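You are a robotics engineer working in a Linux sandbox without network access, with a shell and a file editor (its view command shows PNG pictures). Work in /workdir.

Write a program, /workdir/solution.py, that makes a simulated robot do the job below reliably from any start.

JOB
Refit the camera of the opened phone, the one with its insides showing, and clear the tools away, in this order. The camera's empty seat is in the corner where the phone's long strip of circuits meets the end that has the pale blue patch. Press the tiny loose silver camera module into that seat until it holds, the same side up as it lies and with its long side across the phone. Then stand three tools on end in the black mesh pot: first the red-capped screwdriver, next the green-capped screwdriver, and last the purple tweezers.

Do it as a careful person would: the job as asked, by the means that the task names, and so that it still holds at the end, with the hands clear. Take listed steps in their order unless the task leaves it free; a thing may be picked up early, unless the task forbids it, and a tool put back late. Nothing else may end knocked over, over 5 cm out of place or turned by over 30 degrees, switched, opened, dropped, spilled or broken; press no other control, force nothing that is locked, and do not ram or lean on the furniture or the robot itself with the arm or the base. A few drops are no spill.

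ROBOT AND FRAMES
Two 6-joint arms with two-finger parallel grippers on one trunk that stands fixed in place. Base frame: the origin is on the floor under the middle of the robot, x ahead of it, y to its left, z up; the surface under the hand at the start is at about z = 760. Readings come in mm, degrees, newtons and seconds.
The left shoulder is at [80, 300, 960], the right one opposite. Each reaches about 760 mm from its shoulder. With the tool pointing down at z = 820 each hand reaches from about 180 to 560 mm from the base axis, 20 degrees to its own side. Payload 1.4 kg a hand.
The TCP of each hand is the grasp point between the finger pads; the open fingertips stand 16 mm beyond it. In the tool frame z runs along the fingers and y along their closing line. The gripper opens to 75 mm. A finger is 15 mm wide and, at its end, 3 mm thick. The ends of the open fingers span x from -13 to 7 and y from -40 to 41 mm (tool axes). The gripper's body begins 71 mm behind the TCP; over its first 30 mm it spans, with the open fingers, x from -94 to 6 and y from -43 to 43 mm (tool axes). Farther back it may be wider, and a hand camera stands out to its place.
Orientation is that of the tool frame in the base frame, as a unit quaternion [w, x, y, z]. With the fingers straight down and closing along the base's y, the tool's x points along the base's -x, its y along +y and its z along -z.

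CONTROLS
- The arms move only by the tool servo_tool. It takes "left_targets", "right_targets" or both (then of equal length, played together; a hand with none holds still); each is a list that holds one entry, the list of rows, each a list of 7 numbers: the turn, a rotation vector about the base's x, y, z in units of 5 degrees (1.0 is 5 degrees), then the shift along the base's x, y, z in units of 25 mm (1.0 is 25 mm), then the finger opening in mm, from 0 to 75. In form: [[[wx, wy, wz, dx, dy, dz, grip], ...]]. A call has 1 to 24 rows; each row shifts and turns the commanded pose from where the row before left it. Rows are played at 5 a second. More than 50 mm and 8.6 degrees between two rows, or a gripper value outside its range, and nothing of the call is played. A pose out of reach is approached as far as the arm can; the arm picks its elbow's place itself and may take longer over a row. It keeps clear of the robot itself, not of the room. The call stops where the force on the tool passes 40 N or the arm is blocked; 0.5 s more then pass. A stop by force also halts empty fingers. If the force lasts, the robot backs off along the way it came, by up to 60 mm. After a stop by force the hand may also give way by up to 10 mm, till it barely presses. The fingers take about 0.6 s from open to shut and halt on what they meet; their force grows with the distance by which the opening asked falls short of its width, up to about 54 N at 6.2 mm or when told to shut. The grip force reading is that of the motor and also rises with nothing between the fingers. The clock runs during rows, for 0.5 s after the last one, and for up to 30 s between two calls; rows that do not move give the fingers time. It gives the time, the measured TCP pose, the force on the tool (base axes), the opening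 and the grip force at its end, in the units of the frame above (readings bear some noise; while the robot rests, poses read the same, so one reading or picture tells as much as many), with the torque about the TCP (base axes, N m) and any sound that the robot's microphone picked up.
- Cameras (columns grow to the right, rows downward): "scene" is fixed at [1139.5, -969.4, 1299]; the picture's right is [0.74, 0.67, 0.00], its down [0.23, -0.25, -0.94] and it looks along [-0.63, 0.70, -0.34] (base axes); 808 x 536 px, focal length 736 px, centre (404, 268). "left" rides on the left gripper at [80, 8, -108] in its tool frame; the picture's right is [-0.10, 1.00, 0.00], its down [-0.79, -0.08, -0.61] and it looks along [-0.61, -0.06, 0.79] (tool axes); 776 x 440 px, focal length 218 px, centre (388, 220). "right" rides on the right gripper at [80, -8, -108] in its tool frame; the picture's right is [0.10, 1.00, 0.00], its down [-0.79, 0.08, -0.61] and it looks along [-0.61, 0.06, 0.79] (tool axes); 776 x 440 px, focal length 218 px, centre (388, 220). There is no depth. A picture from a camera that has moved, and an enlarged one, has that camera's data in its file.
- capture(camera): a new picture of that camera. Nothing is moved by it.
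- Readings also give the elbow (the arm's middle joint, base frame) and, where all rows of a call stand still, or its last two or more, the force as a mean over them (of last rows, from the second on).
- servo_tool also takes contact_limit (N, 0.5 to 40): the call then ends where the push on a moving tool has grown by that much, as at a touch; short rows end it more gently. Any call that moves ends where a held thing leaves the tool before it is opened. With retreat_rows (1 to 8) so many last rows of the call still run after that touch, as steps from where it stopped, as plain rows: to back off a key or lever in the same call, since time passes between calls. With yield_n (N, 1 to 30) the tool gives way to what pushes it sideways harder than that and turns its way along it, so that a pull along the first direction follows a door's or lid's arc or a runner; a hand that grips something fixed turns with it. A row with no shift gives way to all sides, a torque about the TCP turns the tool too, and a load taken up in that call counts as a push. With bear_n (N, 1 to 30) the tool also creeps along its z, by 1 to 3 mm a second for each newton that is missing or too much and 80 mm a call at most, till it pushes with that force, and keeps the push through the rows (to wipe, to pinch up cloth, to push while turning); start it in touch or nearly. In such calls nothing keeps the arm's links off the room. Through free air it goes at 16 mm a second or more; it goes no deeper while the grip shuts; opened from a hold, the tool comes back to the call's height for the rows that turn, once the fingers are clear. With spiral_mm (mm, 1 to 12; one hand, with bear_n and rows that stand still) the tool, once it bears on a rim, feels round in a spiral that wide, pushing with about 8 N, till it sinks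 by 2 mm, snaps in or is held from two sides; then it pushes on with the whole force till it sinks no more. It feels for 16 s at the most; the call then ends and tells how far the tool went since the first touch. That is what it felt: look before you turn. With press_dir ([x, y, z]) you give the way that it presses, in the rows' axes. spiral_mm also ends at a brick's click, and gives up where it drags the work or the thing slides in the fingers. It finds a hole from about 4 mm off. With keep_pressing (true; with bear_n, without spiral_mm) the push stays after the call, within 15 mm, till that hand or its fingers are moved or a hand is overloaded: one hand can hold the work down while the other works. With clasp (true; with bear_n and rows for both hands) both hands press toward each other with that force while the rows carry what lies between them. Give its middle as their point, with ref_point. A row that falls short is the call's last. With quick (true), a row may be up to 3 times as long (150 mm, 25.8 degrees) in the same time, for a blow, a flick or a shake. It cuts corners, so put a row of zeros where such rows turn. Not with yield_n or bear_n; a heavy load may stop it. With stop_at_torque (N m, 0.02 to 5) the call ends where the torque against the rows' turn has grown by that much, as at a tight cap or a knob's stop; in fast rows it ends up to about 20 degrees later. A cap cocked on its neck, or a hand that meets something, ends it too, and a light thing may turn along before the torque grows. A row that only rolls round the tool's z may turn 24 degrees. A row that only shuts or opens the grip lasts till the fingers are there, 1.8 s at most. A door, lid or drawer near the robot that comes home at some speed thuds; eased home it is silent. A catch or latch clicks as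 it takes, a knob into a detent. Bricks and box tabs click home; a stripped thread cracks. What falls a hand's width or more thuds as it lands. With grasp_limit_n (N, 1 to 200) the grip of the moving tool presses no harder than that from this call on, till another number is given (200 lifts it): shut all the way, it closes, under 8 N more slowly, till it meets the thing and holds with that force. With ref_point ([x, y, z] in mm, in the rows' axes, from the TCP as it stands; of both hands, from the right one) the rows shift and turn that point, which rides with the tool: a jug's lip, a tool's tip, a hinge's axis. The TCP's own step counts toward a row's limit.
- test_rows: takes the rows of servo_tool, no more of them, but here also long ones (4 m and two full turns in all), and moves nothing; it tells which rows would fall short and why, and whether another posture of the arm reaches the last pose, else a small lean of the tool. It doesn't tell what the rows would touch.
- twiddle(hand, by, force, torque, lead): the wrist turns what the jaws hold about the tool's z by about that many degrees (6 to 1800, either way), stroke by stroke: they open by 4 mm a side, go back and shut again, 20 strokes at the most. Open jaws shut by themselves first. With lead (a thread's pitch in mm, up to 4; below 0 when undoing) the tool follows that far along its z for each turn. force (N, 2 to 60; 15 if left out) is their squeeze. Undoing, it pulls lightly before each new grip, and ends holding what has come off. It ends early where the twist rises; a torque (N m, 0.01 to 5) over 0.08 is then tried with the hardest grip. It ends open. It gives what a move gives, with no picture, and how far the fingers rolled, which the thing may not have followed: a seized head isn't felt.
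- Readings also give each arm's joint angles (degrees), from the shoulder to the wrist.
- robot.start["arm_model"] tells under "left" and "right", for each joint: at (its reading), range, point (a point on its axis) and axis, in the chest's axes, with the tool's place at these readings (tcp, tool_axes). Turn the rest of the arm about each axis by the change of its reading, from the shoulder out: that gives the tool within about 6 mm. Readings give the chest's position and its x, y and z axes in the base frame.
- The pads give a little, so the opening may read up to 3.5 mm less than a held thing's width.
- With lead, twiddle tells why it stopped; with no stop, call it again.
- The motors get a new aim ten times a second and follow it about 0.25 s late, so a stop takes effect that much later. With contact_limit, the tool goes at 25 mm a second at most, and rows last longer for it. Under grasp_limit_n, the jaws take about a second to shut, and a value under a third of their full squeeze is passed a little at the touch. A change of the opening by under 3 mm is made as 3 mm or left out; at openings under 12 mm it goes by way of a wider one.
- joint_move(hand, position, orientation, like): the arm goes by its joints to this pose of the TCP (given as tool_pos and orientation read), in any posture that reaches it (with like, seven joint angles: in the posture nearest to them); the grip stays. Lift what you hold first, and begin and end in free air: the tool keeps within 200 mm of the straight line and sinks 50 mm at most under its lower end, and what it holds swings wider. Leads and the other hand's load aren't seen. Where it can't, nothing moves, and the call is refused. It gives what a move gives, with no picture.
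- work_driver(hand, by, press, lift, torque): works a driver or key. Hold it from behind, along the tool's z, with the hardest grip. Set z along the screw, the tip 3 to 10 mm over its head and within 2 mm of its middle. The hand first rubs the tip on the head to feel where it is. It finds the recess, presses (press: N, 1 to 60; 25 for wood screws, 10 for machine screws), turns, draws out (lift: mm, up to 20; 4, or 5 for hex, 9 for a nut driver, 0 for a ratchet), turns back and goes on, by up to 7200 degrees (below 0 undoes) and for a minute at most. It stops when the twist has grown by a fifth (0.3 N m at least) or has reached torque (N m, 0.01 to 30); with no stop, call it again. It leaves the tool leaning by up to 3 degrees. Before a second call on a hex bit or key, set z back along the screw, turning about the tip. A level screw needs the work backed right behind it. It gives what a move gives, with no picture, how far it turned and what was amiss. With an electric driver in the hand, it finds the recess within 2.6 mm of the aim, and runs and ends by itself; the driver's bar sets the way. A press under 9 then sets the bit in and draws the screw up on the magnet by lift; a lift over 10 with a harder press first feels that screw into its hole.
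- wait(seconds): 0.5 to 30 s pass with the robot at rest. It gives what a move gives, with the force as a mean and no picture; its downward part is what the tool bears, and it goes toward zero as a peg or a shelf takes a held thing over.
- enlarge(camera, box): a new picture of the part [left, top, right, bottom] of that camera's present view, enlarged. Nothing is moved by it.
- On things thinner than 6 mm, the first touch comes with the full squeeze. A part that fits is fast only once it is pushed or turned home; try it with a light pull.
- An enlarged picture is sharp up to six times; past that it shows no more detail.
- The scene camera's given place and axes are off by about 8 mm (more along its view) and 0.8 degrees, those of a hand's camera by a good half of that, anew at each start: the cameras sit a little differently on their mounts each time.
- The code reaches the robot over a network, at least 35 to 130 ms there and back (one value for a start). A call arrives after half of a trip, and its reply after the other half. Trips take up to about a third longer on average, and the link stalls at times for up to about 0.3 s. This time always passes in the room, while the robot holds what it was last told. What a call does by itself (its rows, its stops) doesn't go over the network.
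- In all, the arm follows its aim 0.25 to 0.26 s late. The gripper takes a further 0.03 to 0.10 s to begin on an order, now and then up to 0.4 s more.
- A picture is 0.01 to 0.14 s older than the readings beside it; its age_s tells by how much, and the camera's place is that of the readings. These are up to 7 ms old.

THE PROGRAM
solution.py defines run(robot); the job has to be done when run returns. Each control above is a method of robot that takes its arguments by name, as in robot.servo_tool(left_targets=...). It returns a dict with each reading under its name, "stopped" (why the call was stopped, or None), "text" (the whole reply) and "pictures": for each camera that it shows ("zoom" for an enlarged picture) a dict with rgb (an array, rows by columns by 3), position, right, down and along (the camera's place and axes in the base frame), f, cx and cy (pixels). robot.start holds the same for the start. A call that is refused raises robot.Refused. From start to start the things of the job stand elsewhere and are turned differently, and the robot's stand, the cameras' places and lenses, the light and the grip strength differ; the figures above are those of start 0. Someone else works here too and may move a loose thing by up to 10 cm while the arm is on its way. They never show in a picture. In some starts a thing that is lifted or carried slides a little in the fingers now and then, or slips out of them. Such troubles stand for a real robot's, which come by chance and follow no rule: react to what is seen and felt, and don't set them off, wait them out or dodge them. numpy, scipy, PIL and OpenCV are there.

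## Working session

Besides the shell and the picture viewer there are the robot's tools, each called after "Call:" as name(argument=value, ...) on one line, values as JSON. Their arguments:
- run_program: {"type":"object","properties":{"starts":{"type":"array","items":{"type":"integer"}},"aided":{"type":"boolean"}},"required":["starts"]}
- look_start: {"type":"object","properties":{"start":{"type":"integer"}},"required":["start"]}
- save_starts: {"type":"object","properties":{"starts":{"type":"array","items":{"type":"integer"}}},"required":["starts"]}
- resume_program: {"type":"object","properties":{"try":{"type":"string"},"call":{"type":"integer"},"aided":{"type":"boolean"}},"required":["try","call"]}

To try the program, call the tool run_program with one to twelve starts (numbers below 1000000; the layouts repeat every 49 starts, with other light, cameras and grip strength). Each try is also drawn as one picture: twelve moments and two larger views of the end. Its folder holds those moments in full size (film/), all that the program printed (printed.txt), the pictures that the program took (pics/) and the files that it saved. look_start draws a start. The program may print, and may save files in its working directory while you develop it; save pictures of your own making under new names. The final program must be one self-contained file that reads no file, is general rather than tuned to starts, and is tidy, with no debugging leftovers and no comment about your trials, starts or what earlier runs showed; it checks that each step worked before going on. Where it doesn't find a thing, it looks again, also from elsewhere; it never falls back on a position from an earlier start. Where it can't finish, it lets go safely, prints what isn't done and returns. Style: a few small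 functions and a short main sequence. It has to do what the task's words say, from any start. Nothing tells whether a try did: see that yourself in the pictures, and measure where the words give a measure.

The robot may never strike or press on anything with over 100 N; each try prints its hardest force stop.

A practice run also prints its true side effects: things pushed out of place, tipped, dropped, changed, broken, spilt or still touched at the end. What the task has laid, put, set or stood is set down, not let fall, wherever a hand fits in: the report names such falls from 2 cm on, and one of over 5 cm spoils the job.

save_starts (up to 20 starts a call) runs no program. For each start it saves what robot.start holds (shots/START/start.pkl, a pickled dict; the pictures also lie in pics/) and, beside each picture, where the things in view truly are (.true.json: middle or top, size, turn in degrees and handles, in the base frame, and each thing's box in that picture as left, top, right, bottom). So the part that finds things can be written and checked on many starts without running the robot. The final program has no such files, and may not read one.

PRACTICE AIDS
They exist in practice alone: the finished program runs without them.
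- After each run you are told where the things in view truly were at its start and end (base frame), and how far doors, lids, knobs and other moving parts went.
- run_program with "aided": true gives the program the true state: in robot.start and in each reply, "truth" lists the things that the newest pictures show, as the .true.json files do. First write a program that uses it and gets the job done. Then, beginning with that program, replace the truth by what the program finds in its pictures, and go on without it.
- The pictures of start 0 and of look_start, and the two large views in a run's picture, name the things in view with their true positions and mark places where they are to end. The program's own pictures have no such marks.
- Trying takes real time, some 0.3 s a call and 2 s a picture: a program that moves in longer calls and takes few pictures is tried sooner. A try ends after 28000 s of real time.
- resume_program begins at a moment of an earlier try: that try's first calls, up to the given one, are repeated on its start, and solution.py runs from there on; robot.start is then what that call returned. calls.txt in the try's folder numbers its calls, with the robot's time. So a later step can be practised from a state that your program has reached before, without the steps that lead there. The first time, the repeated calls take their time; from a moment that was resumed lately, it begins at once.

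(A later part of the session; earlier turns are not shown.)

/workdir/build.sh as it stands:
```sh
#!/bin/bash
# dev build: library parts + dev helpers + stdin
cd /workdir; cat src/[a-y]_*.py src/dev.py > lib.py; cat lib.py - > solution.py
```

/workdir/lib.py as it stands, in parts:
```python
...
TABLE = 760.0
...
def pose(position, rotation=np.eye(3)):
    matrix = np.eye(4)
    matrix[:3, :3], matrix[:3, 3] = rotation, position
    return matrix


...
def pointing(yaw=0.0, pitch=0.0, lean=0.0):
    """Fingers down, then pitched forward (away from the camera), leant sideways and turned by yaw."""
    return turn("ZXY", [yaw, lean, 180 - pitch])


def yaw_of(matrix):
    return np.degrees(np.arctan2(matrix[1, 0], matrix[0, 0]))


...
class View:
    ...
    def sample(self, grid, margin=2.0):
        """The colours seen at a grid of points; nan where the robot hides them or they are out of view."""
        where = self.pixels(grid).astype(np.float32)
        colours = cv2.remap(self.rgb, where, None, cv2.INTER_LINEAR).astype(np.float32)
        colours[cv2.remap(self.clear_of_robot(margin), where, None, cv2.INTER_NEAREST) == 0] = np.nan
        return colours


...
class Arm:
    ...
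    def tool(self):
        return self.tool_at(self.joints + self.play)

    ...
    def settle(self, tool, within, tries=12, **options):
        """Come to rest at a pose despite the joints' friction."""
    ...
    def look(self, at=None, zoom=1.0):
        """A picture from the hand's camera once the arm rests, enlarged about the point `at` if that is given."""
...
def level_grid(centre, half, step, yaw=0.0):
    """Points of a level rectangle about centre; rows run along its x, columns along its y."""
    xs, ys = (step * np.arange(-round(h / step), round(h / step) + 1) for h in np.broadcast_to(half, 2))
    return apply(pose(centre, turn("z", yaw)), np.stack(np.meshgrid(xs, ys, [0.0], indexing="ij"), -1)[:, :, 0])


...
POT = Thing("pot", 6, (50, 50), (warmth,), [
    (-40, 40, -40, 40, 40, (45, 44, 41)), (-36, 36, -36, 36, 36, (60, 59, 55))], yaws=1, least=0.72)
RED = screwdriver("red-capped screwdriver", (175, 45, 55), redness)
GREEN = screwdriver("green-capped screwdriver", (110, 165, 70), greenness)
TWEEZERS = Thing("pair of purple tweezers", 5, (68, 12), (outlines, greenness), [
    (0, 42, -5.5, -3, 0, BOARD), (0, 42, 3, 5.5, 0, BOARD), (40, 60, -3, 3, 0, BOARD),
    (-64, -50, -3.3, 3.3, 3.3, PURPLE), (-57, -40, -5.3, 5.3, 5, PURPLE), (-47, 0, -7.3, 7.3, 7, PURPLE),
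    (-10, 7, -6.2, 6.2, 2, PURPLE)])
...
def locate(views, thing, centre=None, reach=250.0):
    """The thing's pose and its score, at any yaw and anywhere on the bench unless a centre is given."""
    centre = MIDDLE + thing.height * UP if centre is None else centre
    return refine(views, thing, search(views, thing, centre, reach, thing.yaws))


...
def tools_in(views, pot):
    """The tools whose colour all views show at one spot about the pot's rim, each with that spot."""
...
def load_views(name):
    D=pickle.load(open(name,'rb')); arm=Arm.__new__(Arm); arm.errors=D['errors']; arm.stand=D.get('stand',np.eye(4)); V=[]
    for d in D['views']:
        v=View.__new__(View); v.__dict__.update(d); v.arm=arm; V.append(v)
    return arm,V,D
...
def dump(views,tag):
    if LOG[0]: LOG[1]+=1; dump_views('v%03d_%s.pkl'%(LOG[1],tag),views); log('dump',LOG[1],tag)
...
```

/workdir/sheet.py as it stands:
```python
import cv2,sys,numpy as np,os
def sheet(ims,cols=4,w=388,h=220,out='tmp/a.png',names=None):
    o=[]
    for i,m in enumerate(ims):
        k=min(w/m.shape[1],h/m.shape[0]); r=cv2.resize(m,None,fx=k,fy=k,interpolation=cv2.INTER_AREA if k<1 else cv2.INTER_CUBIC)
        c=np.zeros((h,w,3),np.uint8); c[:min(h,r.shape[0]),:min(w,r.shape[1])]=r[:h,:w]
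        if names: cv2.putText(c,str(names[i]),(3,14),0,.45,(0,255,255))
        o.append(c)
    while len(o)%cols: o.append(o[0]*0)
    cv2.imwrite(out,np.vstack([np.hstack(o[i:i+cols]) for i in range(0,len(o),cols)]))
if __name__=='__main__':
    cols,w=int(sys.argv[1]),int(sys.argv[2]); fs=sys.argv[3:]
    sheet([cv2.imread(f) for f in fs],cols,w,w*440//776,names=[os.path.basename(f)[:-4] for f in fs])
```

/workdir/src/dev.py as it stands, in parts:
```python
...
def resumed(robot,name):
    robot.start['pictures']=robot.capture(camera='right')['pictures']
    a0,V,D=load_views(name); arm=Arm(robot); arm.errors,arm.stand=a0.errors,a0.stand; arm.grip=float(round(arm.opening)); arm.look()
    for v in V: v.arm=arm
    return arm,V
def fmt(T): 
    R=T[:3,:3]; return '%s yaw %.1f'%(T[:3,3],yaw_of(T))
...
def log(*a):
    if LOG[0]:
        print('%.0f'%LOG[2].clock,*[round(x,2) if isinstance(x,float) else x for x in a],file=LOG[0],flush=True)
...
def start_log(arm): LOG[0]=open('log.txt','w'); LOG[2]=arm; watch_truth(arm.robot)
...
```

Call:
run_program(starts=[308,310], aided=true)

```text
start 308: the program ran to its end; ended at 594 s after 417 calls; force stops 0; side effects: none; picture: runs/042_start308/film.png
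truly, at the start (base frame, mm): opened phone middle [379.0, -145.0, 763.0], turned 84.0 degrees; red-capped screwdriver middle [478.0, -267.0, 766.0], turned 87.0 degrees; pen pot middle [627.0, -181.0, 809.0], turned 10.0 degrees; green-capped screwdriver middle [482.0, -310.0, 766.0], turned 87.0 degrees; purple tweezers middle [603.0, -313.0, 766.0], turned 39.0 degrees; steel pry card middle [463.0, -310.0, 760.0], turned -138.0 degrees; heating plate switch middle [463.0, -418.0, 780.0], turned to -11.0 degrees (shut -11.0, open 11.0); opened phone side key middle [337.0, -181.0, 764.0], slid to -0.0 (shut 0.0, open 1.0); green swivel cap middle [543.0, -302.0, 770.0], turned to -2.9 degrees (shut 0.0, open 360.0); red swivel cap middle [539.0, -259.0, 770.0], turned to -2.9 degrees (shut 0.0, open 360.0); steel tweezers leg middle [548.0, -329.0, 763.0], turned to -0.0 degrees (shut 0.0, open 1.0); steel tweezers middle [543.0, -325.0, 763.0], turned -154.0 degrees; camera module middle [540.0, -170.0, 761.0], turned -82.0 degrees; purple tweezers leg middle [599.0, -313.0, 766.0], turned to -0.0 degrees (shut 0.0, open 1.0); tape roll middle [616.0, -370.0, 770.0], turned -160.0 degrees; heating plate dial middle [464.0, -541.0, 788.0], turned to 0.0 degrees (shut 0.0, open 240.0)
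truly, at the end (base frame, mm): opened phone middle [379.0, -145.0, 763.0], turned 84.0 degrees; red-capped screwdriver middle [638.0, -175.0, 818.0], turned 108.0 degrees; pen pot middle [625.0, -184.0, 809.0], turned 8.0 degrees; green-capped screwdriver middle [631.0, -188.0, 815.0], turned -17.0 degrees; purple tweezers middle [625.0, -181.0, 818.0], turned 178.0 degrees; steel pry card middle [462.0, -307.0, 760.0], turned -139.0 degrees; camera module middle [354.0, -211.0, 763.0], turned -95.0 degrees; heating plate switch middle [463.0, -418.0, 780.0], turned to -11.0 degrees (shut -11.0, open 11.0); steel tweezers leg middle [548.0, -329.0, 763.0], turned to -0.0 degrees (shut 0.0, open 1.0); steel tweezers middle [543.0, -325.0, 763.0], turned -154.0 degrees; white phone middle [506.0, 79.0, 765.0], turned -85.0 degrees; yellowed phone case middle [506.0, 79.0, 765.0], turned -85.0 degrees; purple tweezers leg middle [626.0, -184.0, 821.0], turned to -0.0 degrees (shut 0.0, open 1.0); tape roll middle [616.0, -370.0, 770.0], turned -160.0 degrees; heating plate dial middle [464.0, -541.0, 788.0], turned to 0.0 degrees (shut 0.0, open 240.0); green swivel cap middle [661.0, -199.0, 868.0], turned to 10.8 degrees (shut 0.0, open 360.0)
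truly, parts that move: heating plate switch turns from -11 (shut) to 11 (open) degrees: -11 at the start, -11 to -11 on the way, -11 at the end; opened phone side key slides from 0 (shut) to 1 (open) mm: -0 at the start, -0 to -0 on the way, -0 at the end; green swivel cap turns from 0 (shut) to 360 (open) degrees: -2.9 at the start, -2.9 to 11.8 on the way, 10.8 at the end; red swivel cap turns from 0 (shut) to 360 (open) degrees: -2.9 at the start, -20 to -2.9 on the way, -18.9 at the end; steel tweezers leg turns from 0 (shut) to 1 (open) degrees: -0 at the start, -0 to -0 on the way, -0 at the end; purple tweezers leg turns from 0 (shut) to 1 (open) degrees: -0 at the start, -0 to 1.1 on the way, -0 at the end; heating plate dial turns from 0 (shut) to 240 (open) degrees: 0 at the start, 0 to 0 on the way, 0 at the end; cracked black phone side key slides from 0 (shut) to 1 (open) mm: -0 at the start, -0 to -0 on the way, -0 at the end
The job is done.

start 310: the program ran to its end; ended at 516 s after 376 calls; force stops 0; side effects: none; picture: runs/042_start310/film.png
truly, at the start (base frame, mm): opened phone middle [338.0, -156.0, 763.0], turned -80.0 degrees; red-capped screwdriver middle [378.0, -267.0, 766.0], turned 87.0 degrees; pen pot middle [522.0, -117.0, 809.0], turned -71.0 degrees; green-capped screwdriver middle [382.0, -310.0, 766.0], turned 87.0 degrees; purple tweezers middle [503.0, -313.0, 766.0], turned 39.0 degrees; green swivel cap middle [443.0, -302.0, 770.0], turned to -2.9 degrees (shut 0.0, open 360.0); red swivel cap middle [439.0, -259.0, 770.0], turned to -2.9 degrees (shut 0.0, open 360.0); steel pry card middle [363.0, -310.0, 760.0], turned -138.0 degrees; steel tweezers leg middle [448.0, -329.0, 763.0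], turned to -0.0 degrees (shut 0.0, open 1.0); steel tweezers middle [443.0, -325.0, 763.0], turned -154.0 degrees; purple tweezers leg middle [499.0, -313.0, 766.0], turned to -0.0 degrees (shut 0.0, open 1.0); heating plate switch middle [363.0, -418.0, 780.0], turned to -11.0 degrees (shut -11.0, open 11.0); tape roll middle [516.0, -370.0, 770.0], turned -160.0 degrees; camera module middle [440.0, -170.0, 761.0], turned -82.0 degrees; bubble wrap middle [532.0, -366.0, 761.0], its own corners [[483.0, -314.0, 761.0], [477.0, -410.0, 761.0], [581.0, -418.0, 761.0], [587.0, -322.0, 761.0]], 100% lying open; screen heating plate middle [461.0, -494.0, 771.0], turned -93.0 degrees
truly, at the end (base frame, mm): opened phone middle [339.0, -161.0, 763.0], turned -86.0 degrees; red-capped screwdriver middle [531.0, -118.0, 813.0], turned -79.0 degrees; pen pot middle [525.0, -116.0, 809.0], turned -71.0 degrees; green-capped screwdriver middle [521.0, -130.0, 813.0], turned 54.0 degrees; purple tweezers middle [522.0, -112.0, 819.0], turned -169.0 degrees; steel pry card middle [363.0, -311.0, 760.0], turned -138.0 degrees; steel tweezers leg middle [448.0, -329.0, 763.0], turned to -0.0 degrees (shut 0.0, open 1.0); steel tweezers middle [443.0, -325.0, 763.0], turned -154.0 degrees; heating plate switch middle [363.0, -418.0, 780.0], turned to -11.0 degrees (shut -11.0, open 11.0); tape roll middle [518.0, -373.0, 770.0], turned -160.0 degrees; green swivel cap middle [554.0, -138.0, 866.0], turned to -5.8 degrees (shut 0.0, open 360.0); white phone middle [406.0, 79.0, 765.0], turned -85.0 degrees; bubble wrap middle [532.0, -366.0, 761.0], its own corners [[483.0, -314.0, 761.0], [477.0, -410.0, 761.0], [580.0, -418.0, 761.0], [587.0, -322.0, 761.0]], 100% lying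 open; yellowed phone case middle [406.0, 79.0, 765.0], turned -85.0 degrees; lid middle [530.0, 73.0, 852.0], turned 14.0 degrees; purple tweezers leg middle [524.0, -114.0, 821.0], turned to -0.0 degrees (shut 0.0, open 1.0)
truly, parts that move: green swivel cap turns from 0 (shut) to 360 (open) degrees: -2.9 at the start, -5.8 to -0.6 on the way, -5.8 at the end; red swivel cap turns from 0 (shut) to 360 (open) degrees: -2.9 at the start, -123.2 to -1.6 on the way, -122.1 at the end; steel tweezers leg turns from 0 (shut) to 1 (open) degrees: -0 at the start, -0 to -0 on the way, -0 at the end; purple tweezers leg turns from 0 (shut) to 1 (open) degrees: -0 at the start, -0 to 1.1 on the way, -0 at the end; heating plate switch turns from -11 (shut) to 11 (open) degrees: -11 at the start, -11 to -11 on the way, -11 at the end; heating plate dial turns from 0 (shut) to 240 (open) degrees: 0 at the start, 0 to 0 on the way, 0 at the end; cracked black phone side key slides from 0 (shut) to 1 (open) mm: -0 at the start, -0 to -0 on the way, -0 at the end; opened phone side key slides from 0 (shut) to 1 (open) mm: -0 at the start, -0 to -0 on the way, -0 at the end
Trying again: stopped in row 7 (right hand): the held thing left the tool
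The job is done.
```

```bash
cd /workdir; cat runs/041_start310/printed.txt; ls runs/041_start310/pics | grep png | tail -32 | tr '\n' ' '; echo; grep -n "TRUE\|truth\|spy" runs/042_start308/log.txt | head -20; cat runs/041_start310/pics/$(ls runs/041_start310/pics | grep right.json | tail -1)
```

```text
The job is done.
198_right.png 199_scene.png 202_right.png 205_right.png 208_right.png 212_right.png 215_scene.png 219_zoom.png 227_scene.png 232_scene.png 235_scene.png 243_right.png 244_scene.png 247_right.png 250_right.png 254_right.png 257_right.png 261_right.png 262_scene.png 265_right.png 268_right.png 271_right.png 274_right.png 278_scene.png 281_zoom.png 290_scene.png 308_right.png 309_scene.png 312_right.png 315_right.png 318_right.png 321_right.png 
17:105    TRUE opened phone [379.0, -145.0, 763.0] 84.0 0 [760.0, 767.0]
18:105    TRUE camera module [540.0, -170.0, 761.0] -82.0 0 [760.0, 763.0]
39:127    TRUE opened phone [379.0, -145.0, 763.0] 84.0 0 [760.0, 767.0]
40:127    TRUE camera module [354.0, -199.0, 775.0] -96.0 1 [774.0, 777.0]
59:141    TRUE opened phone [379.0, -145.0, 763.0] 84.0 0 [760.0, 767.0]
60:141    TRUE camera module [353.0, -211.0, 764.0] -95.0 0 [762.0, 765.0]
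65:152    TRUE opened phone [379.0, -145.0, 763.0] 84.0 0 [760.0, 767.0]
66:152    TRUE camera module [353.0, -211.0, 764.0] -95.0 0 [762.0, 765.0]
81:170    TRUE opened phone [379.0, -145.0, 763.0] 84.0 0 [760.0, 767.0]
82:170    TRUE camera module [354.0, -211.0, 763.0] -95.0 0 [761.0, 764.0]
97:207    TRUE opened phone [379.0, -145.0, 763.0] 84.0 0 [760.0, 767.0]
98:207    TRUE camera module [354.0, -211.0, 763.0] -95.0 0 [761.0, 764.0]
137:274    TRUE opened phone [379.0, -145.0, 763.0] 84.0 0 [760.0, 767.0]
138:274    TRUE camera module [354.0, -211.0, 763.0] -95.0 0 [761.0, 764.0]
181:364    TRUE opened phone [379.0, -145.0, 763.0] 84.0 0 [760.0, 767.0]
182:364    TRUE camera module [354.0, -211.0, 763.0] -95.0 0 [761.0, 764.0]
222:451    TRUE opened phone [379.0, -145.0, 763.0] 84.0 0 [760.0, 767.0]
266:529    TRUE opened phone [379.0, -145.0, 763.0] 84.0 0 [760.0, 767.0]
267:529    TRUE camera module [354.0, -211.0, 763.0] -95.0 0 [761.0, 764.0]
{"position": [284.3, -344.4, 1044.4], "right": [0.0816, 0.9964, 0.0235], "down": [0.7882, -0.0789, 0.6103], "along": [0.61, -0.0312, -0.7918], "f": 218.2, "cx": 388.0, "cy": 220.0, "age_s": 0.029}
```

```bash
cd /workdir && P=runs/041_start310/pics; python sheet.py 2 900 $(ls $P/*_right.png | tail -5) $(ls $P/*_scene.png | tail -1)
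```

```text
(no output)
```

View /workdir/tmp/a.png

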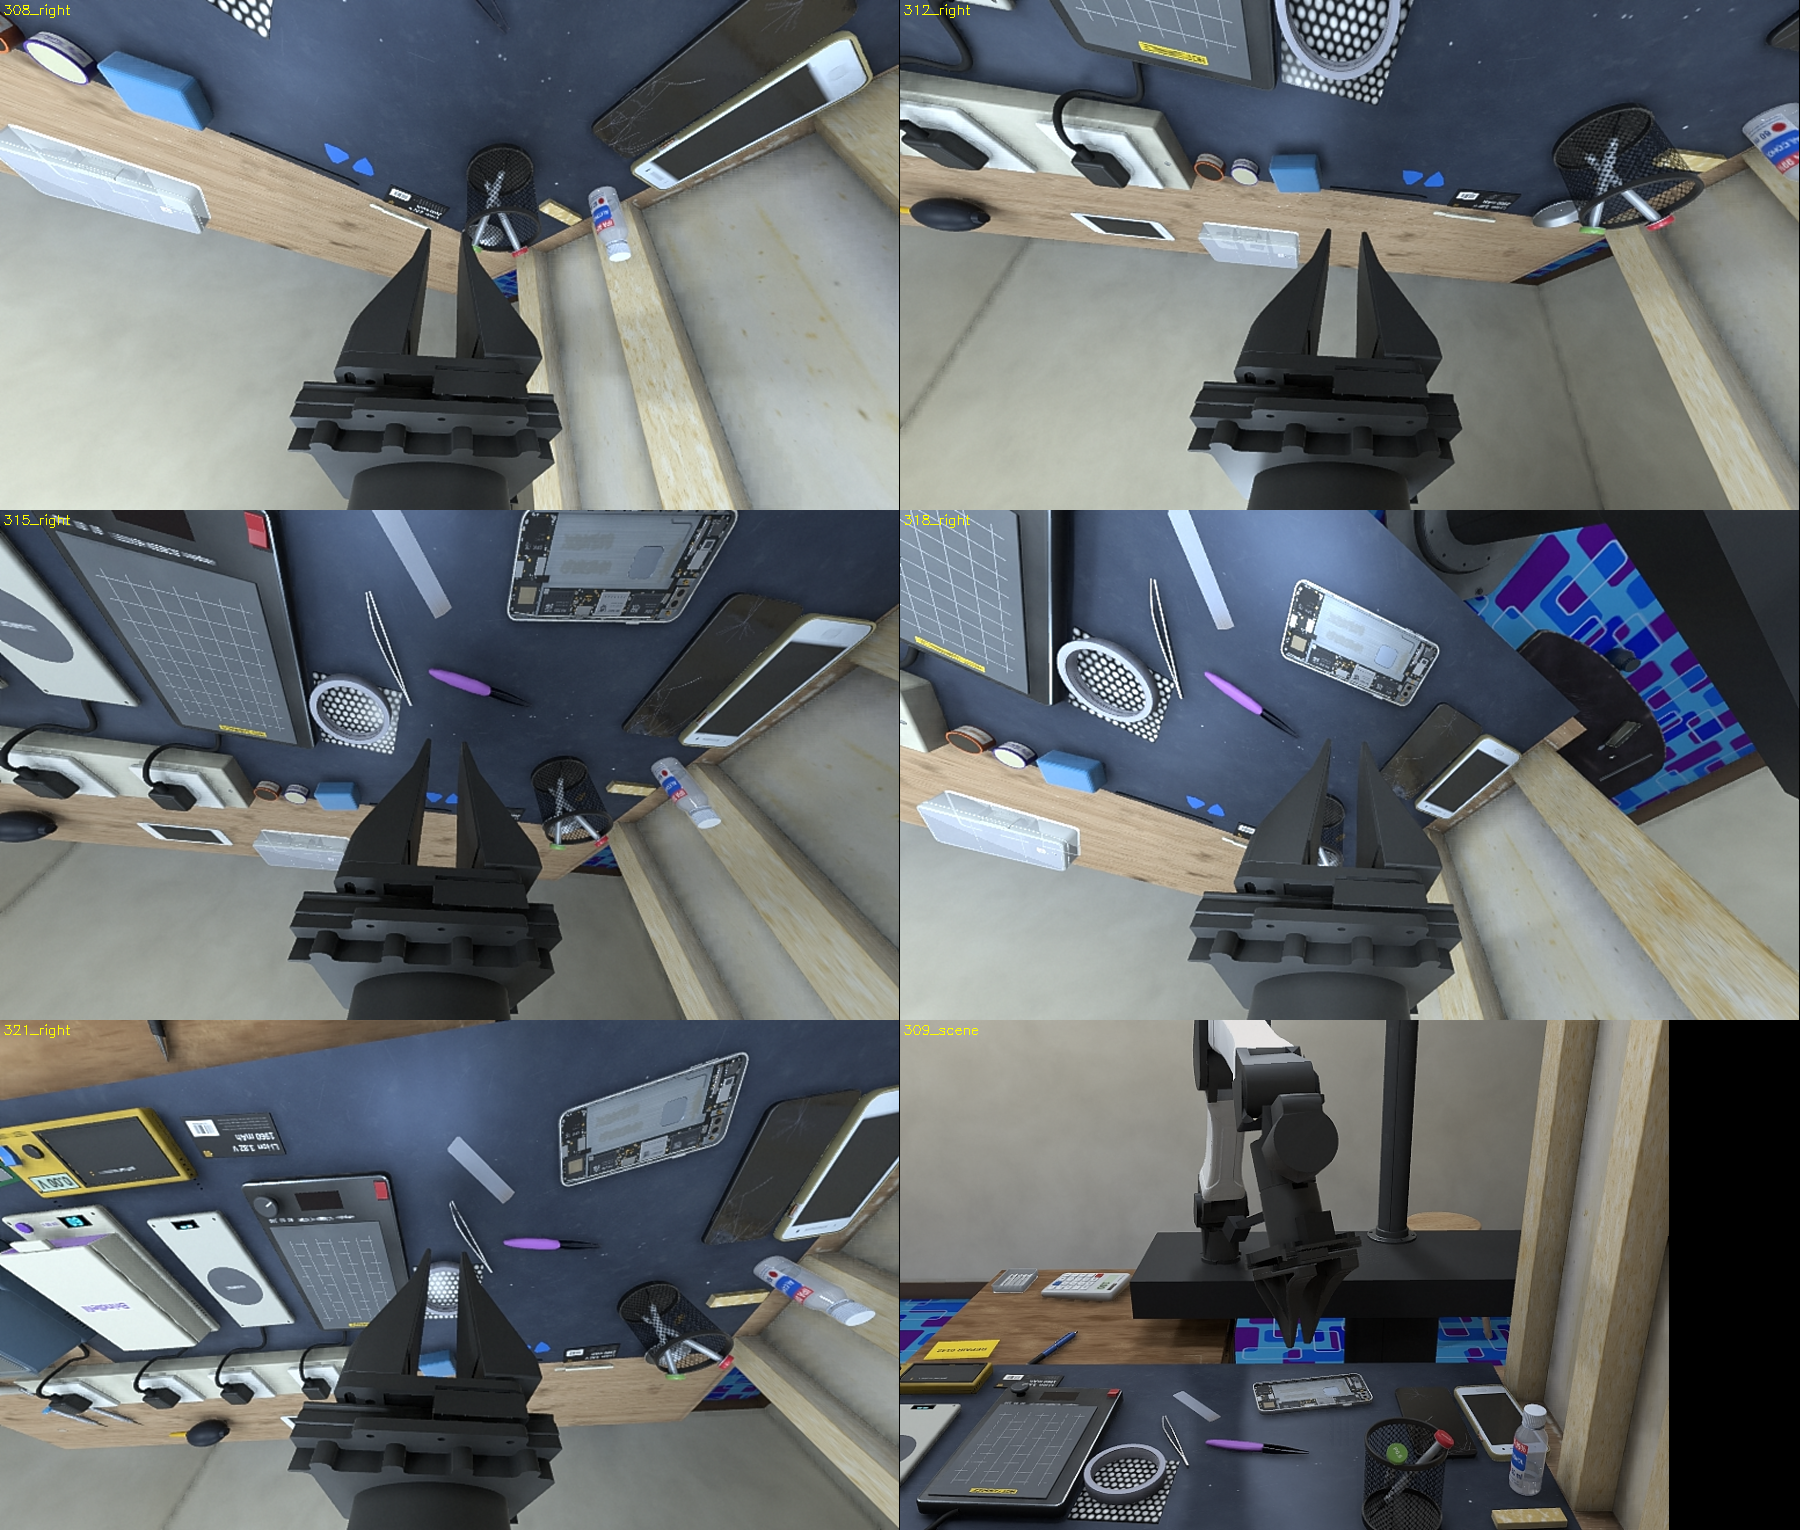

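```bash
cd /workdir && cat t_inpot.py; cat tmp/res.txt; echo ----; cat tmp/sab2.txt; ls runs | wc -l; ls runs/*/v*_over.pkl | wc -l
```

```text
import glob,re,sys
from lib import *
from scipy.ndimage import maximum_filter
from multiprocessing import Pool
def counts(f,pot):
    arm,views,D=load_views(f)
    spots = np.array([level_grid([*pot[:2], z], 54, 2.0) for z in range(848, 892, 2)])
    sh=spots.shape[:3]
    seen = np.log(np.array([view.sample(spots.reshape(-1,sh[2],3)).reshape(*sh,3) for view in views]) + 12.0)
    seen -= np.nanmedian(np.log(mosaic(views, bench_grid(2.0, 8.0)) + 12.0), axis=(0, 1))
    shown = np.isfinite(seen[..., 0]).sum(0); out=[]
    for thing, mixes in COLOURS.items():
        m=(seen @ np.transpose(mixes)).min(-1) > 1
        r=[]
        for mm in (m,maximum_filter(m,(1,3,3,3))):
            c=mm.sum(0); r.append(int(((c>=2)&(c>0.7*shown)).sum()))
        out.append(r)
    return out
def job(run):
    L=open(run+'/log.txt').read().split('\n'); res=[]
    for i,l in enumerate(L):
        m=re.search(r'dump (\d+) over',l)
        if m and 'find pot' in L[i+1]:
            pot=[float(x) for x in re.search(r'\[(.*?)\]',L[i+1]).group(1).split()]
            res.append(counts(run+'/v%03d_over.pkl'%int(m.group(1)),pot))
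    return run,res
if __name__=='__main__':
  for run,res in Pool(2).imap(job,sorted(glob.glob(sys.argv[1]))):
    print(run[5:])
    for k,n in enumerate('RGP'): print('  ',n,' '.join('%d/%d'%tuple(r[k]) if r[k][1] else '.' for r in res))
def run(robot):
    arm,V=resumed(robot,'/workdir/runs/RUN/v002_over.pkl'); bench=Bench(arm); start_log(arm)
    arm.stopped_at=pose(STOP)
    print(keep_trying(bench,refit_camera))
    withdraw(bench)
----
RNG=np.random.default_rng(5)
def drop_in_seat(bench, goal):
    arm, over_seat = bench.arm, UP * (goal[2, 3] - TABLE - SEAT.height)
    beside = bench.raised(goal @ bench.hold.tool @ BESIDE, TABLE + 15)
    bench.carry(beside)
    arm.settle(beside, 2.5, 4)
    view = arm.look(goal[:3, 3], 4)
    seat = confirm(view, SEAT, shifted(goal, -over_seat), 0.6, 6.0)
    module = confirm(view, LENSES, arm.tool() @ np.linalg.inv(bench.hold.tool), 0.6)
    off=pose([RNG.choice([-1,1])*RNG.uniform(4,6),RNG.uniform(-1.5,1.5),0],turn('z',RNG.uniform(-6,6))); log('OFFSET',fmt(off))
    tool = shifted(seat@off, over_seat) @ np.linalg.inv(module) @ arm.tool()
    arm.settle(shifted(tool, 6 * UP), 1.5, 4)
    arm.settle(tool, 0.5, 20)
    let_go(arm, 6, 36)
    raise Failed('practice offset')
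def run(robot):
    bench = Bench(Arm(robot)); start_log(bench.arm); RNG.random(int(robot.start['pictures']['right']['rgb'].sum()%97))
    keep_trying(bench,learn_arm); print(keep_trying(bench,refit_camera)); withdraw(bench)
137
976
```

```bash
cd /workdir && cat > t_left.py <<'EOF'
import glob,re,sys
from lib import *
from multiprocessing import Pool
def job(f):
    arm,views,D=load_views(f)
    pot,ps=locate(views,POT); st=tools_in(views,pot); out=[]
    for t,n in ((RED,'R'),(GREEN,'G'),(TWEEZERS,'P')):
        p,s=locate(views,t); out.append((n,t in st,round(float(s),2),int(np.linalg.norm((p-pot)[:2,3]))))
    return f,out
if __name__=='__main__':
    runs=sorted(glob.glob('runs/0[23]*'))+sorted(glob.glob('runs/042*'))
    fs=[]
    for r in runs:
        o=sorted(glob.glob(r+'/v*_over.pkl'))
        if len(o)>=5: fs+= [o[-1],o[-3]]
    print(len(fs),flush=True)
    import pickle
    R=list(Pool(2).imap(job,fs[-110:])); pickle.dump(R,open('tmp/left.pkl','wb'))
    for n in 'RGP':
        a=sorted((s,d) for f,o in R for k,st,s,d in o if k==n and st); b=sorted((s,d) for f,o in R for k,st,s,d in o if k==n and not st)
        print(n,'standing',len(a),a[-6:],'| not',len(b),b[:6])
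EOF
time OMP_NUM_THREADS=1 timeout 560 python t_left.py
```

```text
140
R standing 91 [(0.62, 182), (0.65, 88), (0.65, 96), (0.66, 117), (0.67, 125), (0.72, 114)] | not 19 [(0.52, 378), (0.57, 196), (0.58, 290), (0.77, 197), (0.78, 155), (0.78, 186)]
G standing 91 [(0.63, 211), (0.66, 93), (0.66, 128), (0.67, 80), (0.68, 231), (0.69, 94)] | not 19 [(0.44, 257), (0.52, 286), (0.55, 209), (0.66, 205), (0.69, 174), (0.7, 128)]
P standing 46 [(0.53, 60), (0.56, 63), (0.56, 125), (0.56, 126), (0.59, 177), (0.62, 77)] | not 64 [(0.37, 398), (0.42, 398), (0.63, 215), (0.71, 114), (0.72, 123), (0.72, 131)]
real	2m15.472s
user	4m25.011s
sys	0m1.124s
```

```bash
cd /workdir && sed 's/RUN/042_start308/; s/STOP/[354,-205,775]/' tmp/res.txt | ./build.sh; ls runs/042_start308/*.pkl | head -3
```

```text
runs/042_start308/v001_survey.pkl
runs/042_start308/v002_over.pkl
runs/042_start308/v003_scene.pkl
```

Call:
resume_program(try="041_start308", call=87, aided=true)

```text
start 308: the program ran to its end; ended at 246 s after 80 calls; force stops 0; side effects: none; picture: runs/043_start308/film.png
truly, at the start (base frame, mm): opened phone middle [379.0, -145.0, 763.0], turned 84.0 degrees; red-capped screwdriver middle [478.0, -267.0, 766.0], turned 87.0 degrees; pen pot middle [627.0, -181.0, 809.0], turned 10.0 degrees; green-capped screwdriver middle [482.0, -310.0, 766.0], turned 87.0 degrees; purple tweezers middle [603.0, -313.0, 766.0], turned 39.0 degrees; steel pry card middle [463.0, -310.0, 760.0], turned -138.0 degrees; heating plate switch middle [463.0, -418.0, 780.0], turned to -11.0 degrees (shut -11.0, open 11.0); opened phone side key middle [337.0, -181.0, 764.0], slid to -0.0 (shut 0.0, open 1.0); green swivel cap middle [543.0, -302.0,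 770.0], turned to -2.9 degrees (shut 0.0, open 360.0); red swivel cap middle [539.0, -259.0, 770.0], turned to -2.9 degrees (shut 0.0, open 360.0); steel tweezers leg middle [548.0, -329.0, 763.0], turned to -0.0 degrees (shut 0.0, open 1.0); steel tweezers middle [543.0, -325.0, 763.0], turned -154.0 degrees; camera module middle [540.0, -170.0, 761.0], turned -82.0 degrees; purple tweezers leg middle [599.0, -313.0, 766.0], turned to -0.0 degrees (shut 0.0, open 1.0); tape roll middle [616.0, -370.0, 770.0], turned -160.0 degrees; heating plate dial middle [464.0, -541.0, 788.0], turned to 0.0 degrees (shut 0.0, open 240.0)
truly, at the end (base frame, mm): opened phone middle [380.0, -143.0, 763.0], turned 84.0 degrees; red-capped screwdriver middle [478.0, -267.0, 766.0], turned 87.0 degrees; pen pot middle [627.0, -181.0, 809.0], turned 10.0 degrees; green-capped screwdriver middle [482.0, -310.0, 766.0], turned 87.0 degrees; purple tweezers middle [603.0, -313.0, 766.0], turned 39.0 degrees; steel pry card middle [463.0, -310.0, 760.0], turned -138.0 degrees; camera module middle [355.0, -209.0, 763.0], turned -97.0 degrees; heating plate switch middle [463.0, -418.0, 780.0], turned to -11.0 degrees (shut -11.0, open 11.0); opened phone side key middle [338.0, -179.0, 764.0], slid to -0.0 (shut 0.0, open 1.0); green swivel cap middle [543.0, -302.0, 770.0], turned to -2.9 degrees (shut 0.0, open 360.0); red swivel cap middle [539.0, -259.0, 770.0], turned to -2.9 degrees (shut 0.0, open 360.0); steel tweezers leg middle [548.0, -329.0, 763.0], turned to -0.0 degrees (shut 0.0, open 1.0); steel tweezers middle [543.0, -325.0, 763.0], turned -154.0 degrees; white phone middle [506.0, 79.0, 765.0], turned -85.0 degrees; yellowed phone case middle [506.0, 79.0, 765.0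], turned -85.0 degrees; purple tweezers leg middle [599.0, -313.0, 766.0], turned to -0.0 degrees (shut 0.0, open 1.0)
truly, parts that move: heating plate switch turns from -11 (shut) to 11 (open) degrees: -11 at the start, -11 to -11 on the way, -11 at the end; opened phone side key slides from 0 (shut) to 1 (open) mm: -0 at the start, -0 to -0 on the way, -0 at the end; green swivel cap turns from 0 (shut) to 360 (open) degrees: -2.9 at the start, -2.9 to -2.9 on the way, -2.9 at the end; red swivel cap turns from 0 (shut) to 360 (open) degrees: -2.9 at the start, -2.9 to -2.9 on the way, -2.9 at the end; steel tweezers leg turns from 0 (shut) to 1 (open) degrees: -0 at the start, -0 to -0 on the way, -0 at the end; purple tweezers leg turns from 0 (shut) to 1 (open) degrees: -0 at the start, -0 to -0 on the way, -0 at the end; heating plate dial turns from 0 (shut) to 240 (open) degrees: 0 at the start, 0 to 0 on the way, 0 at the end; cracked black phone side key slides from 0 (shut) to 1 (open) mm: -0 at the start, -0 to -0 on the way, -0 at the end
Trying again: the fingers missed the camera module
True
```

```bash
cd /workdir && cut -c1-190 runs/043_start308/log.txt | grep -v "settle\|dump" | head -70
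```

```text
150    still moving [ 0.07 -0.21  0.32 -0.1   0.02  0.09]
158 find pot [ 623.24 -184.93  766.  ] yaw 0.7 0.91
158    in pot red-capped screwdriver 0 
158    in pot green-capped screwdriver 0 
158    in pot pair of purple tweezers 0 
158 foot seen 1.0
158 find phone [ 376.42 -147.95  763.  ] yaw 83.4 0.65
158 find module [ 503.3  -347.06  763.  ] yaw 15.5 0.47
165    TRUE opened phone [379.0, -145.0, 763.0] 84.0 0 [760.0, 767.0]
165    TRUE camera module [356.0, -207.0, 764.0] -96.0 21 [761.0, 768.0]
165 seek module False [ 352.12 -209.3   765.  ] yaw 173.7 0.79 1.5666667
165 module in seat [-1.94 -3.91  1.57] yaw 0.3
165 grip [ 0. -0. 13.] yaw -0.0 (0, 0, 10, 18) goal [ 460. -195.  763.] yaw 173.7 False
172 pot bared 0
175    TRUE opened phone [379.0, -145.0, 763.0] 84.0 0 [760.0, 767.0]
175    TRUE camera module [356.0, -207.0, 764.0] -96.0 21 [761.0, 768.0]
175 confirm camera module [0.04 0.11 0.  ] yaw -0.1 0.82
177    step [-0.58 -0.14  8.84] [0.5, -0.1, -0.1]
177    step [-1.96 -0.4   5.43] [-2.1, -0.3, 1.9]
178    step [-1.88 -0.37  4.98] [-3.2, -0.7, 3.4]
179    step [-1.48 -0.04  4.75] [-5.0, -1.4, 3.0]
180    step [-1.1   0.01  4.69] [-3.9, -0.8, 4.2]
182    bear 3 tip [ 350.85 -209.32  766.18] w 18.0 [-3.4, -1.2, 5.7] []
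182 touch [-0.53  0.15  4.59]
185 shut [-0.42 -2.28  0.19] 0.0
189 TROUBLE the fingers missed the camera module [] [ 353.08 -210.59  807.01] yaw 173.3 12.0
201    still moving [ 0.06 -0.03 -0.02  0.24 -0.26 -0.03]
210 find pot [ 623.09 -185.23  766.  ] yaw 1.5 0.91
210    in pot red-capped screwdriver 0 
210    in pot green-capped screwdriver 0 
210    in pot pair of purple tweezers 0 
210 foot seen 1.0
210 find phone [ 376.72 -144.52  763.  ] yaw 83.8 0.66
210 find module [ 537.44 -334.13  763.  ] yaw 23.9 0.47
217    TRUE opened phone [380.0, -143.0, 763.0] 84.0 0 [760.0, 767.0]
217    TRUE camera module [355.0, -210.0, 764.0] -97.0 0 [762.0, 765.0]
217 seek module False [ 350.78 -211.94  765.  ] yaw 172.2 0.94 1.7037038
217 module in seat [-0.45  2.21  1.7 ] yaw -1.5
217 press [ 350.81 -211.84  780.7 ] yaw 172.4 0
225    TRUE opened phone [380.0, -143.0, 763.0] 84.0 0 [760.0, 767.0]
225    TRUE camera module [355.0, -210.0, 764.0] -97.0 0 [762.0, 765.0]
225 confirm camera module [ 0.15 -0.4   0.  ] yaw -0.1 0.96
226    step [-0.95 -0.78  7.78] [-0.1, 0.3, 1.8]
227    step [-2.74 -1.16  3.66] [-3.0, -0.1, 1.1]
228    step [-1.08 -0.72  1.23] [-3.4, -0.5, 0.8]
230    bear 3 tip [ 350.17 -211.9   763.72] w 0.0 [-3.2, -1.2, 4.4] ['heard: snap']
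230 touch [-0.35 -0.45 -0.98]
232    bear 10 tip [ 350.31 -211.87  762.87] w 0.0 [-4.7, -1.1, 11.4] []
235    bear 18 tip [ 350.6  -211.61  761.87] w 0.0 [-4.0, -1.1, 19.1] []
238    bear 1 tip [ 350.46 -211.63  763.35] w 0.0 [1.6, 1.2, 5.0] []
241    TRUE opened phone [380.0, -143.0, 763.0] 84.0 0 [760.0, 767.0]
241    TRUE camera module [355.0, -209.0, 763.0] -97.0 0 [761.0, 764.0]
241 confirm camera module [ 0.48 -0.77  0.  ] yaw -0.2 0.94
```

```bash
cd /workdir && ./build.sh <<'EOF'
def run(robot):
    arm,V=resumed(robot,'/workdir/runs/042_start308/v002_over.pkl'); start_log(arm)
    p=np.array([350,-210,764.])
    for z in (5,3):
        v=arm.look(p,z); dump([v],'stuck')
    t=arm.tool(); log(fmt(t))
    for yaw in (60,120):
        arm.settle(pose(t[:3,3]+[0,0,5],pointing(yaw_of(t)+180-yaw,0)),3,4)
        v=arm.look(p,6); dump([v],'stuck')
EOF
```

```text
(no output)
```

Call:
resume_program(try="041_start308", call=150, aided=true)

```text
start 308: the program crashed; ended at 235 s after 11 calls; force stops 0; side effects: none; picture: runs/044_start308/film.png
truly, at the start (base frame, mm): opened phone middle [379.0, -145.0, 763.0], turned 84.0 degrees; red-capped screwdriver middle [478.0, -267.0, 766.0], turned 87.0 degrees; pen pot middle [627.0, -181.0, 809.0], turned 10.0 degrees; green-capped screwdriver middle [482.0, -310.0, 766.0], turned 87.0 degrees; purple tweezers middle [603.0, -313.0, 766.0], turned 39.0 degrees; steel pry card middle [463.0, -310.0, 760.0], turned -138.0 degrees; heating plate switch middle [463.0, -418.0, 780.0], turned to -11.0 degrees (shut -11.0, open 11.0); opened phone side key middle [337.0, -181.0, 764.0], slid to -0.0 (shut 0.0, open 1.0); green swivel cap middle [543.0, -302.0, 770.0], turned to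 -2.9 degrees (shut 0.0, open 360.0); red swivel cap middle [539.0, -259.0, 770.0], turned to -2.9 degrees (shut 0.0, open 360.0); steel tweezers leg middle [548.0, -329.0, 763.0], turned to -0.0 degrees (shut 0.0, open 1.0); steel tweezers middle [543.0, -325.0, 763.0], turned -154.0 degrees; camera module middle [540.0, -170.0, 761.0], turned -82.0 degrees; purple tweezers leg middle [599.0, -313.0, 766.0], turned to -0.0 degrees (shut 0.0, open 1.0); tape roll middle [616.0, -370.0, 770.0], turned -160.0 degrees; heating plate dial middle [464.0, -541.0, 788.0], turned to 0.0 degrees (shut 0.0, open 240.0)
truly, at the end (base frame, mm): opened phone middle [377.0, -148.0, 763.0], turned 83.0 degrees; red-capped screwdriver middle [478.0, -267.0, 766.0], turned 87.0 degrees; pen pot middle [627.0, -181.0, 809.0], turned 10.0 degrees; green-capped screwdriver middle [482.0, -310.0, 766.0], turned 87.0 degrees; purple tweezers middle [603.0, -313.0, 766.0], turned 39.0 degrees; camera module middle [353.0, -211.0, 764.0], turned -97.0 degrees; opened phone side key middle [335.0, -184.0, 764.0], slid to -0.0 (shut 0.0, open 1.0); steel pry card middle [463.0, -310.0, 760.0], turned -138.0 degrees; red swivel cap middle [539.0, -259.0, 770.0], turned to -2.9 degrees (shut 0.0, open 360.0); green swivel cap middle [543.0, -302.0, 770.0], turned to -2.9 degrees (shut 0.0, open 360.0); steel tweezers leg middle [548.0, -329.0, 763.0], turned to -0.0 degrees (shut 0.0, open 1.0); steel tweezers middle [543.0, -325.0, 763.0], turned -154.0 degrees; heating plate switch middle [463.0, -418.0, 780.0], turned to -11.0 degrees (shut -11.0, open 11.0); cracked black phone side key middle [542.0, -39.0, 764.0], slid to -0.0 (shut 0.0, open 1.0); cracked black phone middle [505.0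, -4.0, 764.0], turned -88.0 degrees; purple tweezers leg middle [599.0, -313.0, 766.0], turned to -0.0 degrees (shut 0.0, open 1.0)
truly, parts that move: heating plate switch turns from -11 (shut) to 11 (open) degrees: -11 at the start, -11 to -11 on the way, -11 at the end; opened phone side key slides from 0 (shut) to 1 (open) mm: -0 at the start, -0 to -0 on the way, -0 at the end; green swivel cap turns from 0 (shut) to 360 (open) degrees: -2.9 at the start, -2.9 to -2.9 on the way, -2.9 at the end; red swivel cap turns from 0 (shut) to 360 (open) degrees: -2.9 at the start, -2.9 to -2.9 on the way, -2.9 at the end; steel tweezers leg turns from 0 (shut) to 1 (open) degrees: -0 at the start, -0 to -0 on the way, -0 at the end; purple tweezers leg turns from 0 (shut) to 1 (open) degrees: -0 at the start, -0 to -0 on the way, -0 at the end; heating plate dial turns from 0 (shut) to 240 (open) degrees: 0 at the start, 0 to 0 on the way, 0 at the end; cracked black phone side key slides from 0 (shut) to 1 (open) mm: -0 at the start, -0 to -0 on the way, -0 at the end
Traceback (most recent call last):
  File "solution.py", line 1209, in run
    arm.settle(pose(t[:3,3]+[0,0,5],pointing(yaw_of(t)+180-yaw,0)),3,4)
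    ~~~~~~~~~~^^^^^^^^^^^^^^^^^^^^^^^^^^^^^^^^^^^^^^^^^^^^^^^^^^^^^^^^^
  File "solution.py", line 283, in settle
    self.move(tool, step=25.0 if within > 5 else 12.0, **options)
    ~~~~~~~~~^^^^^^^^^^^^^^^^^^^^^^^^^^^^^^^^^^^^^^^^^^^^^^^^^^^^
  File "solution.py", line 269, in move
    raise Failed("a pose is out of reach")
<run_path>.Failed: a pose is out of reach
```

```bash
cd /workdir && grep -v settle runs/044_start308/log.txt; cat > t_corner.py <<'EOF'
import glob,re,sys
from lib import *
from sheet import sheet
def rect(f,centre,yaw,z=4.0,half=26,step=0.08):
    arm,V,D=load_views(f)
    im=V[0].sample(level_grid([*centre[:2],TABLE+z],half,step,yaw),0.0)
    return np.nan_to_num(im).astype(np.uint8)[::1,::1,::-1]
if __name__=='__main__':
    ims=[]
    for run,pat in (('042_start308','confirm seat'),):
        pass
    fs=sorted(glob.glob('runs/042_start308/v*_confirm.pkl'))[1:6]+sorted(glob.glob('runs/044_start308/v*_stuck.pkl'))[:1]
    for f in fs: ims.append(rect(f,[350.5,-212.5],84-0.5))
    sheet(ims,3,600,600,names=[f[5:] for f in fs])
EOF
python t_corner.py
```

```text
229    TRUE opened phone [377.0, -148.0, 763.0] 83.0 0 [760.0, 767.0]
229    TRUE camera module [353.0, -211.0, 764.0] -97.0 17 [761.0, 767.0]
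229 dump 1 stuck
230    TRUE opened phone [377.0, -148.0, 763.0] 83.0 0 [760.0, 767.0]
230    TRUE camera module [353.0, -211.0, 764.0] -97.0 17 [761.0, 767.0]
230 dump 2 stuck
230 [ 350.97 -213.8   809.4 ] yaw 173.0
235    TRUE opened phone [377.0, -148.0, 763.0] 83.0 0 [760.0, 767.0]
235    TRUE camera module [353.0, -211.0, 764.0] -97.0 17 [761.0, 767.0]
235 dump 3 stuck
```

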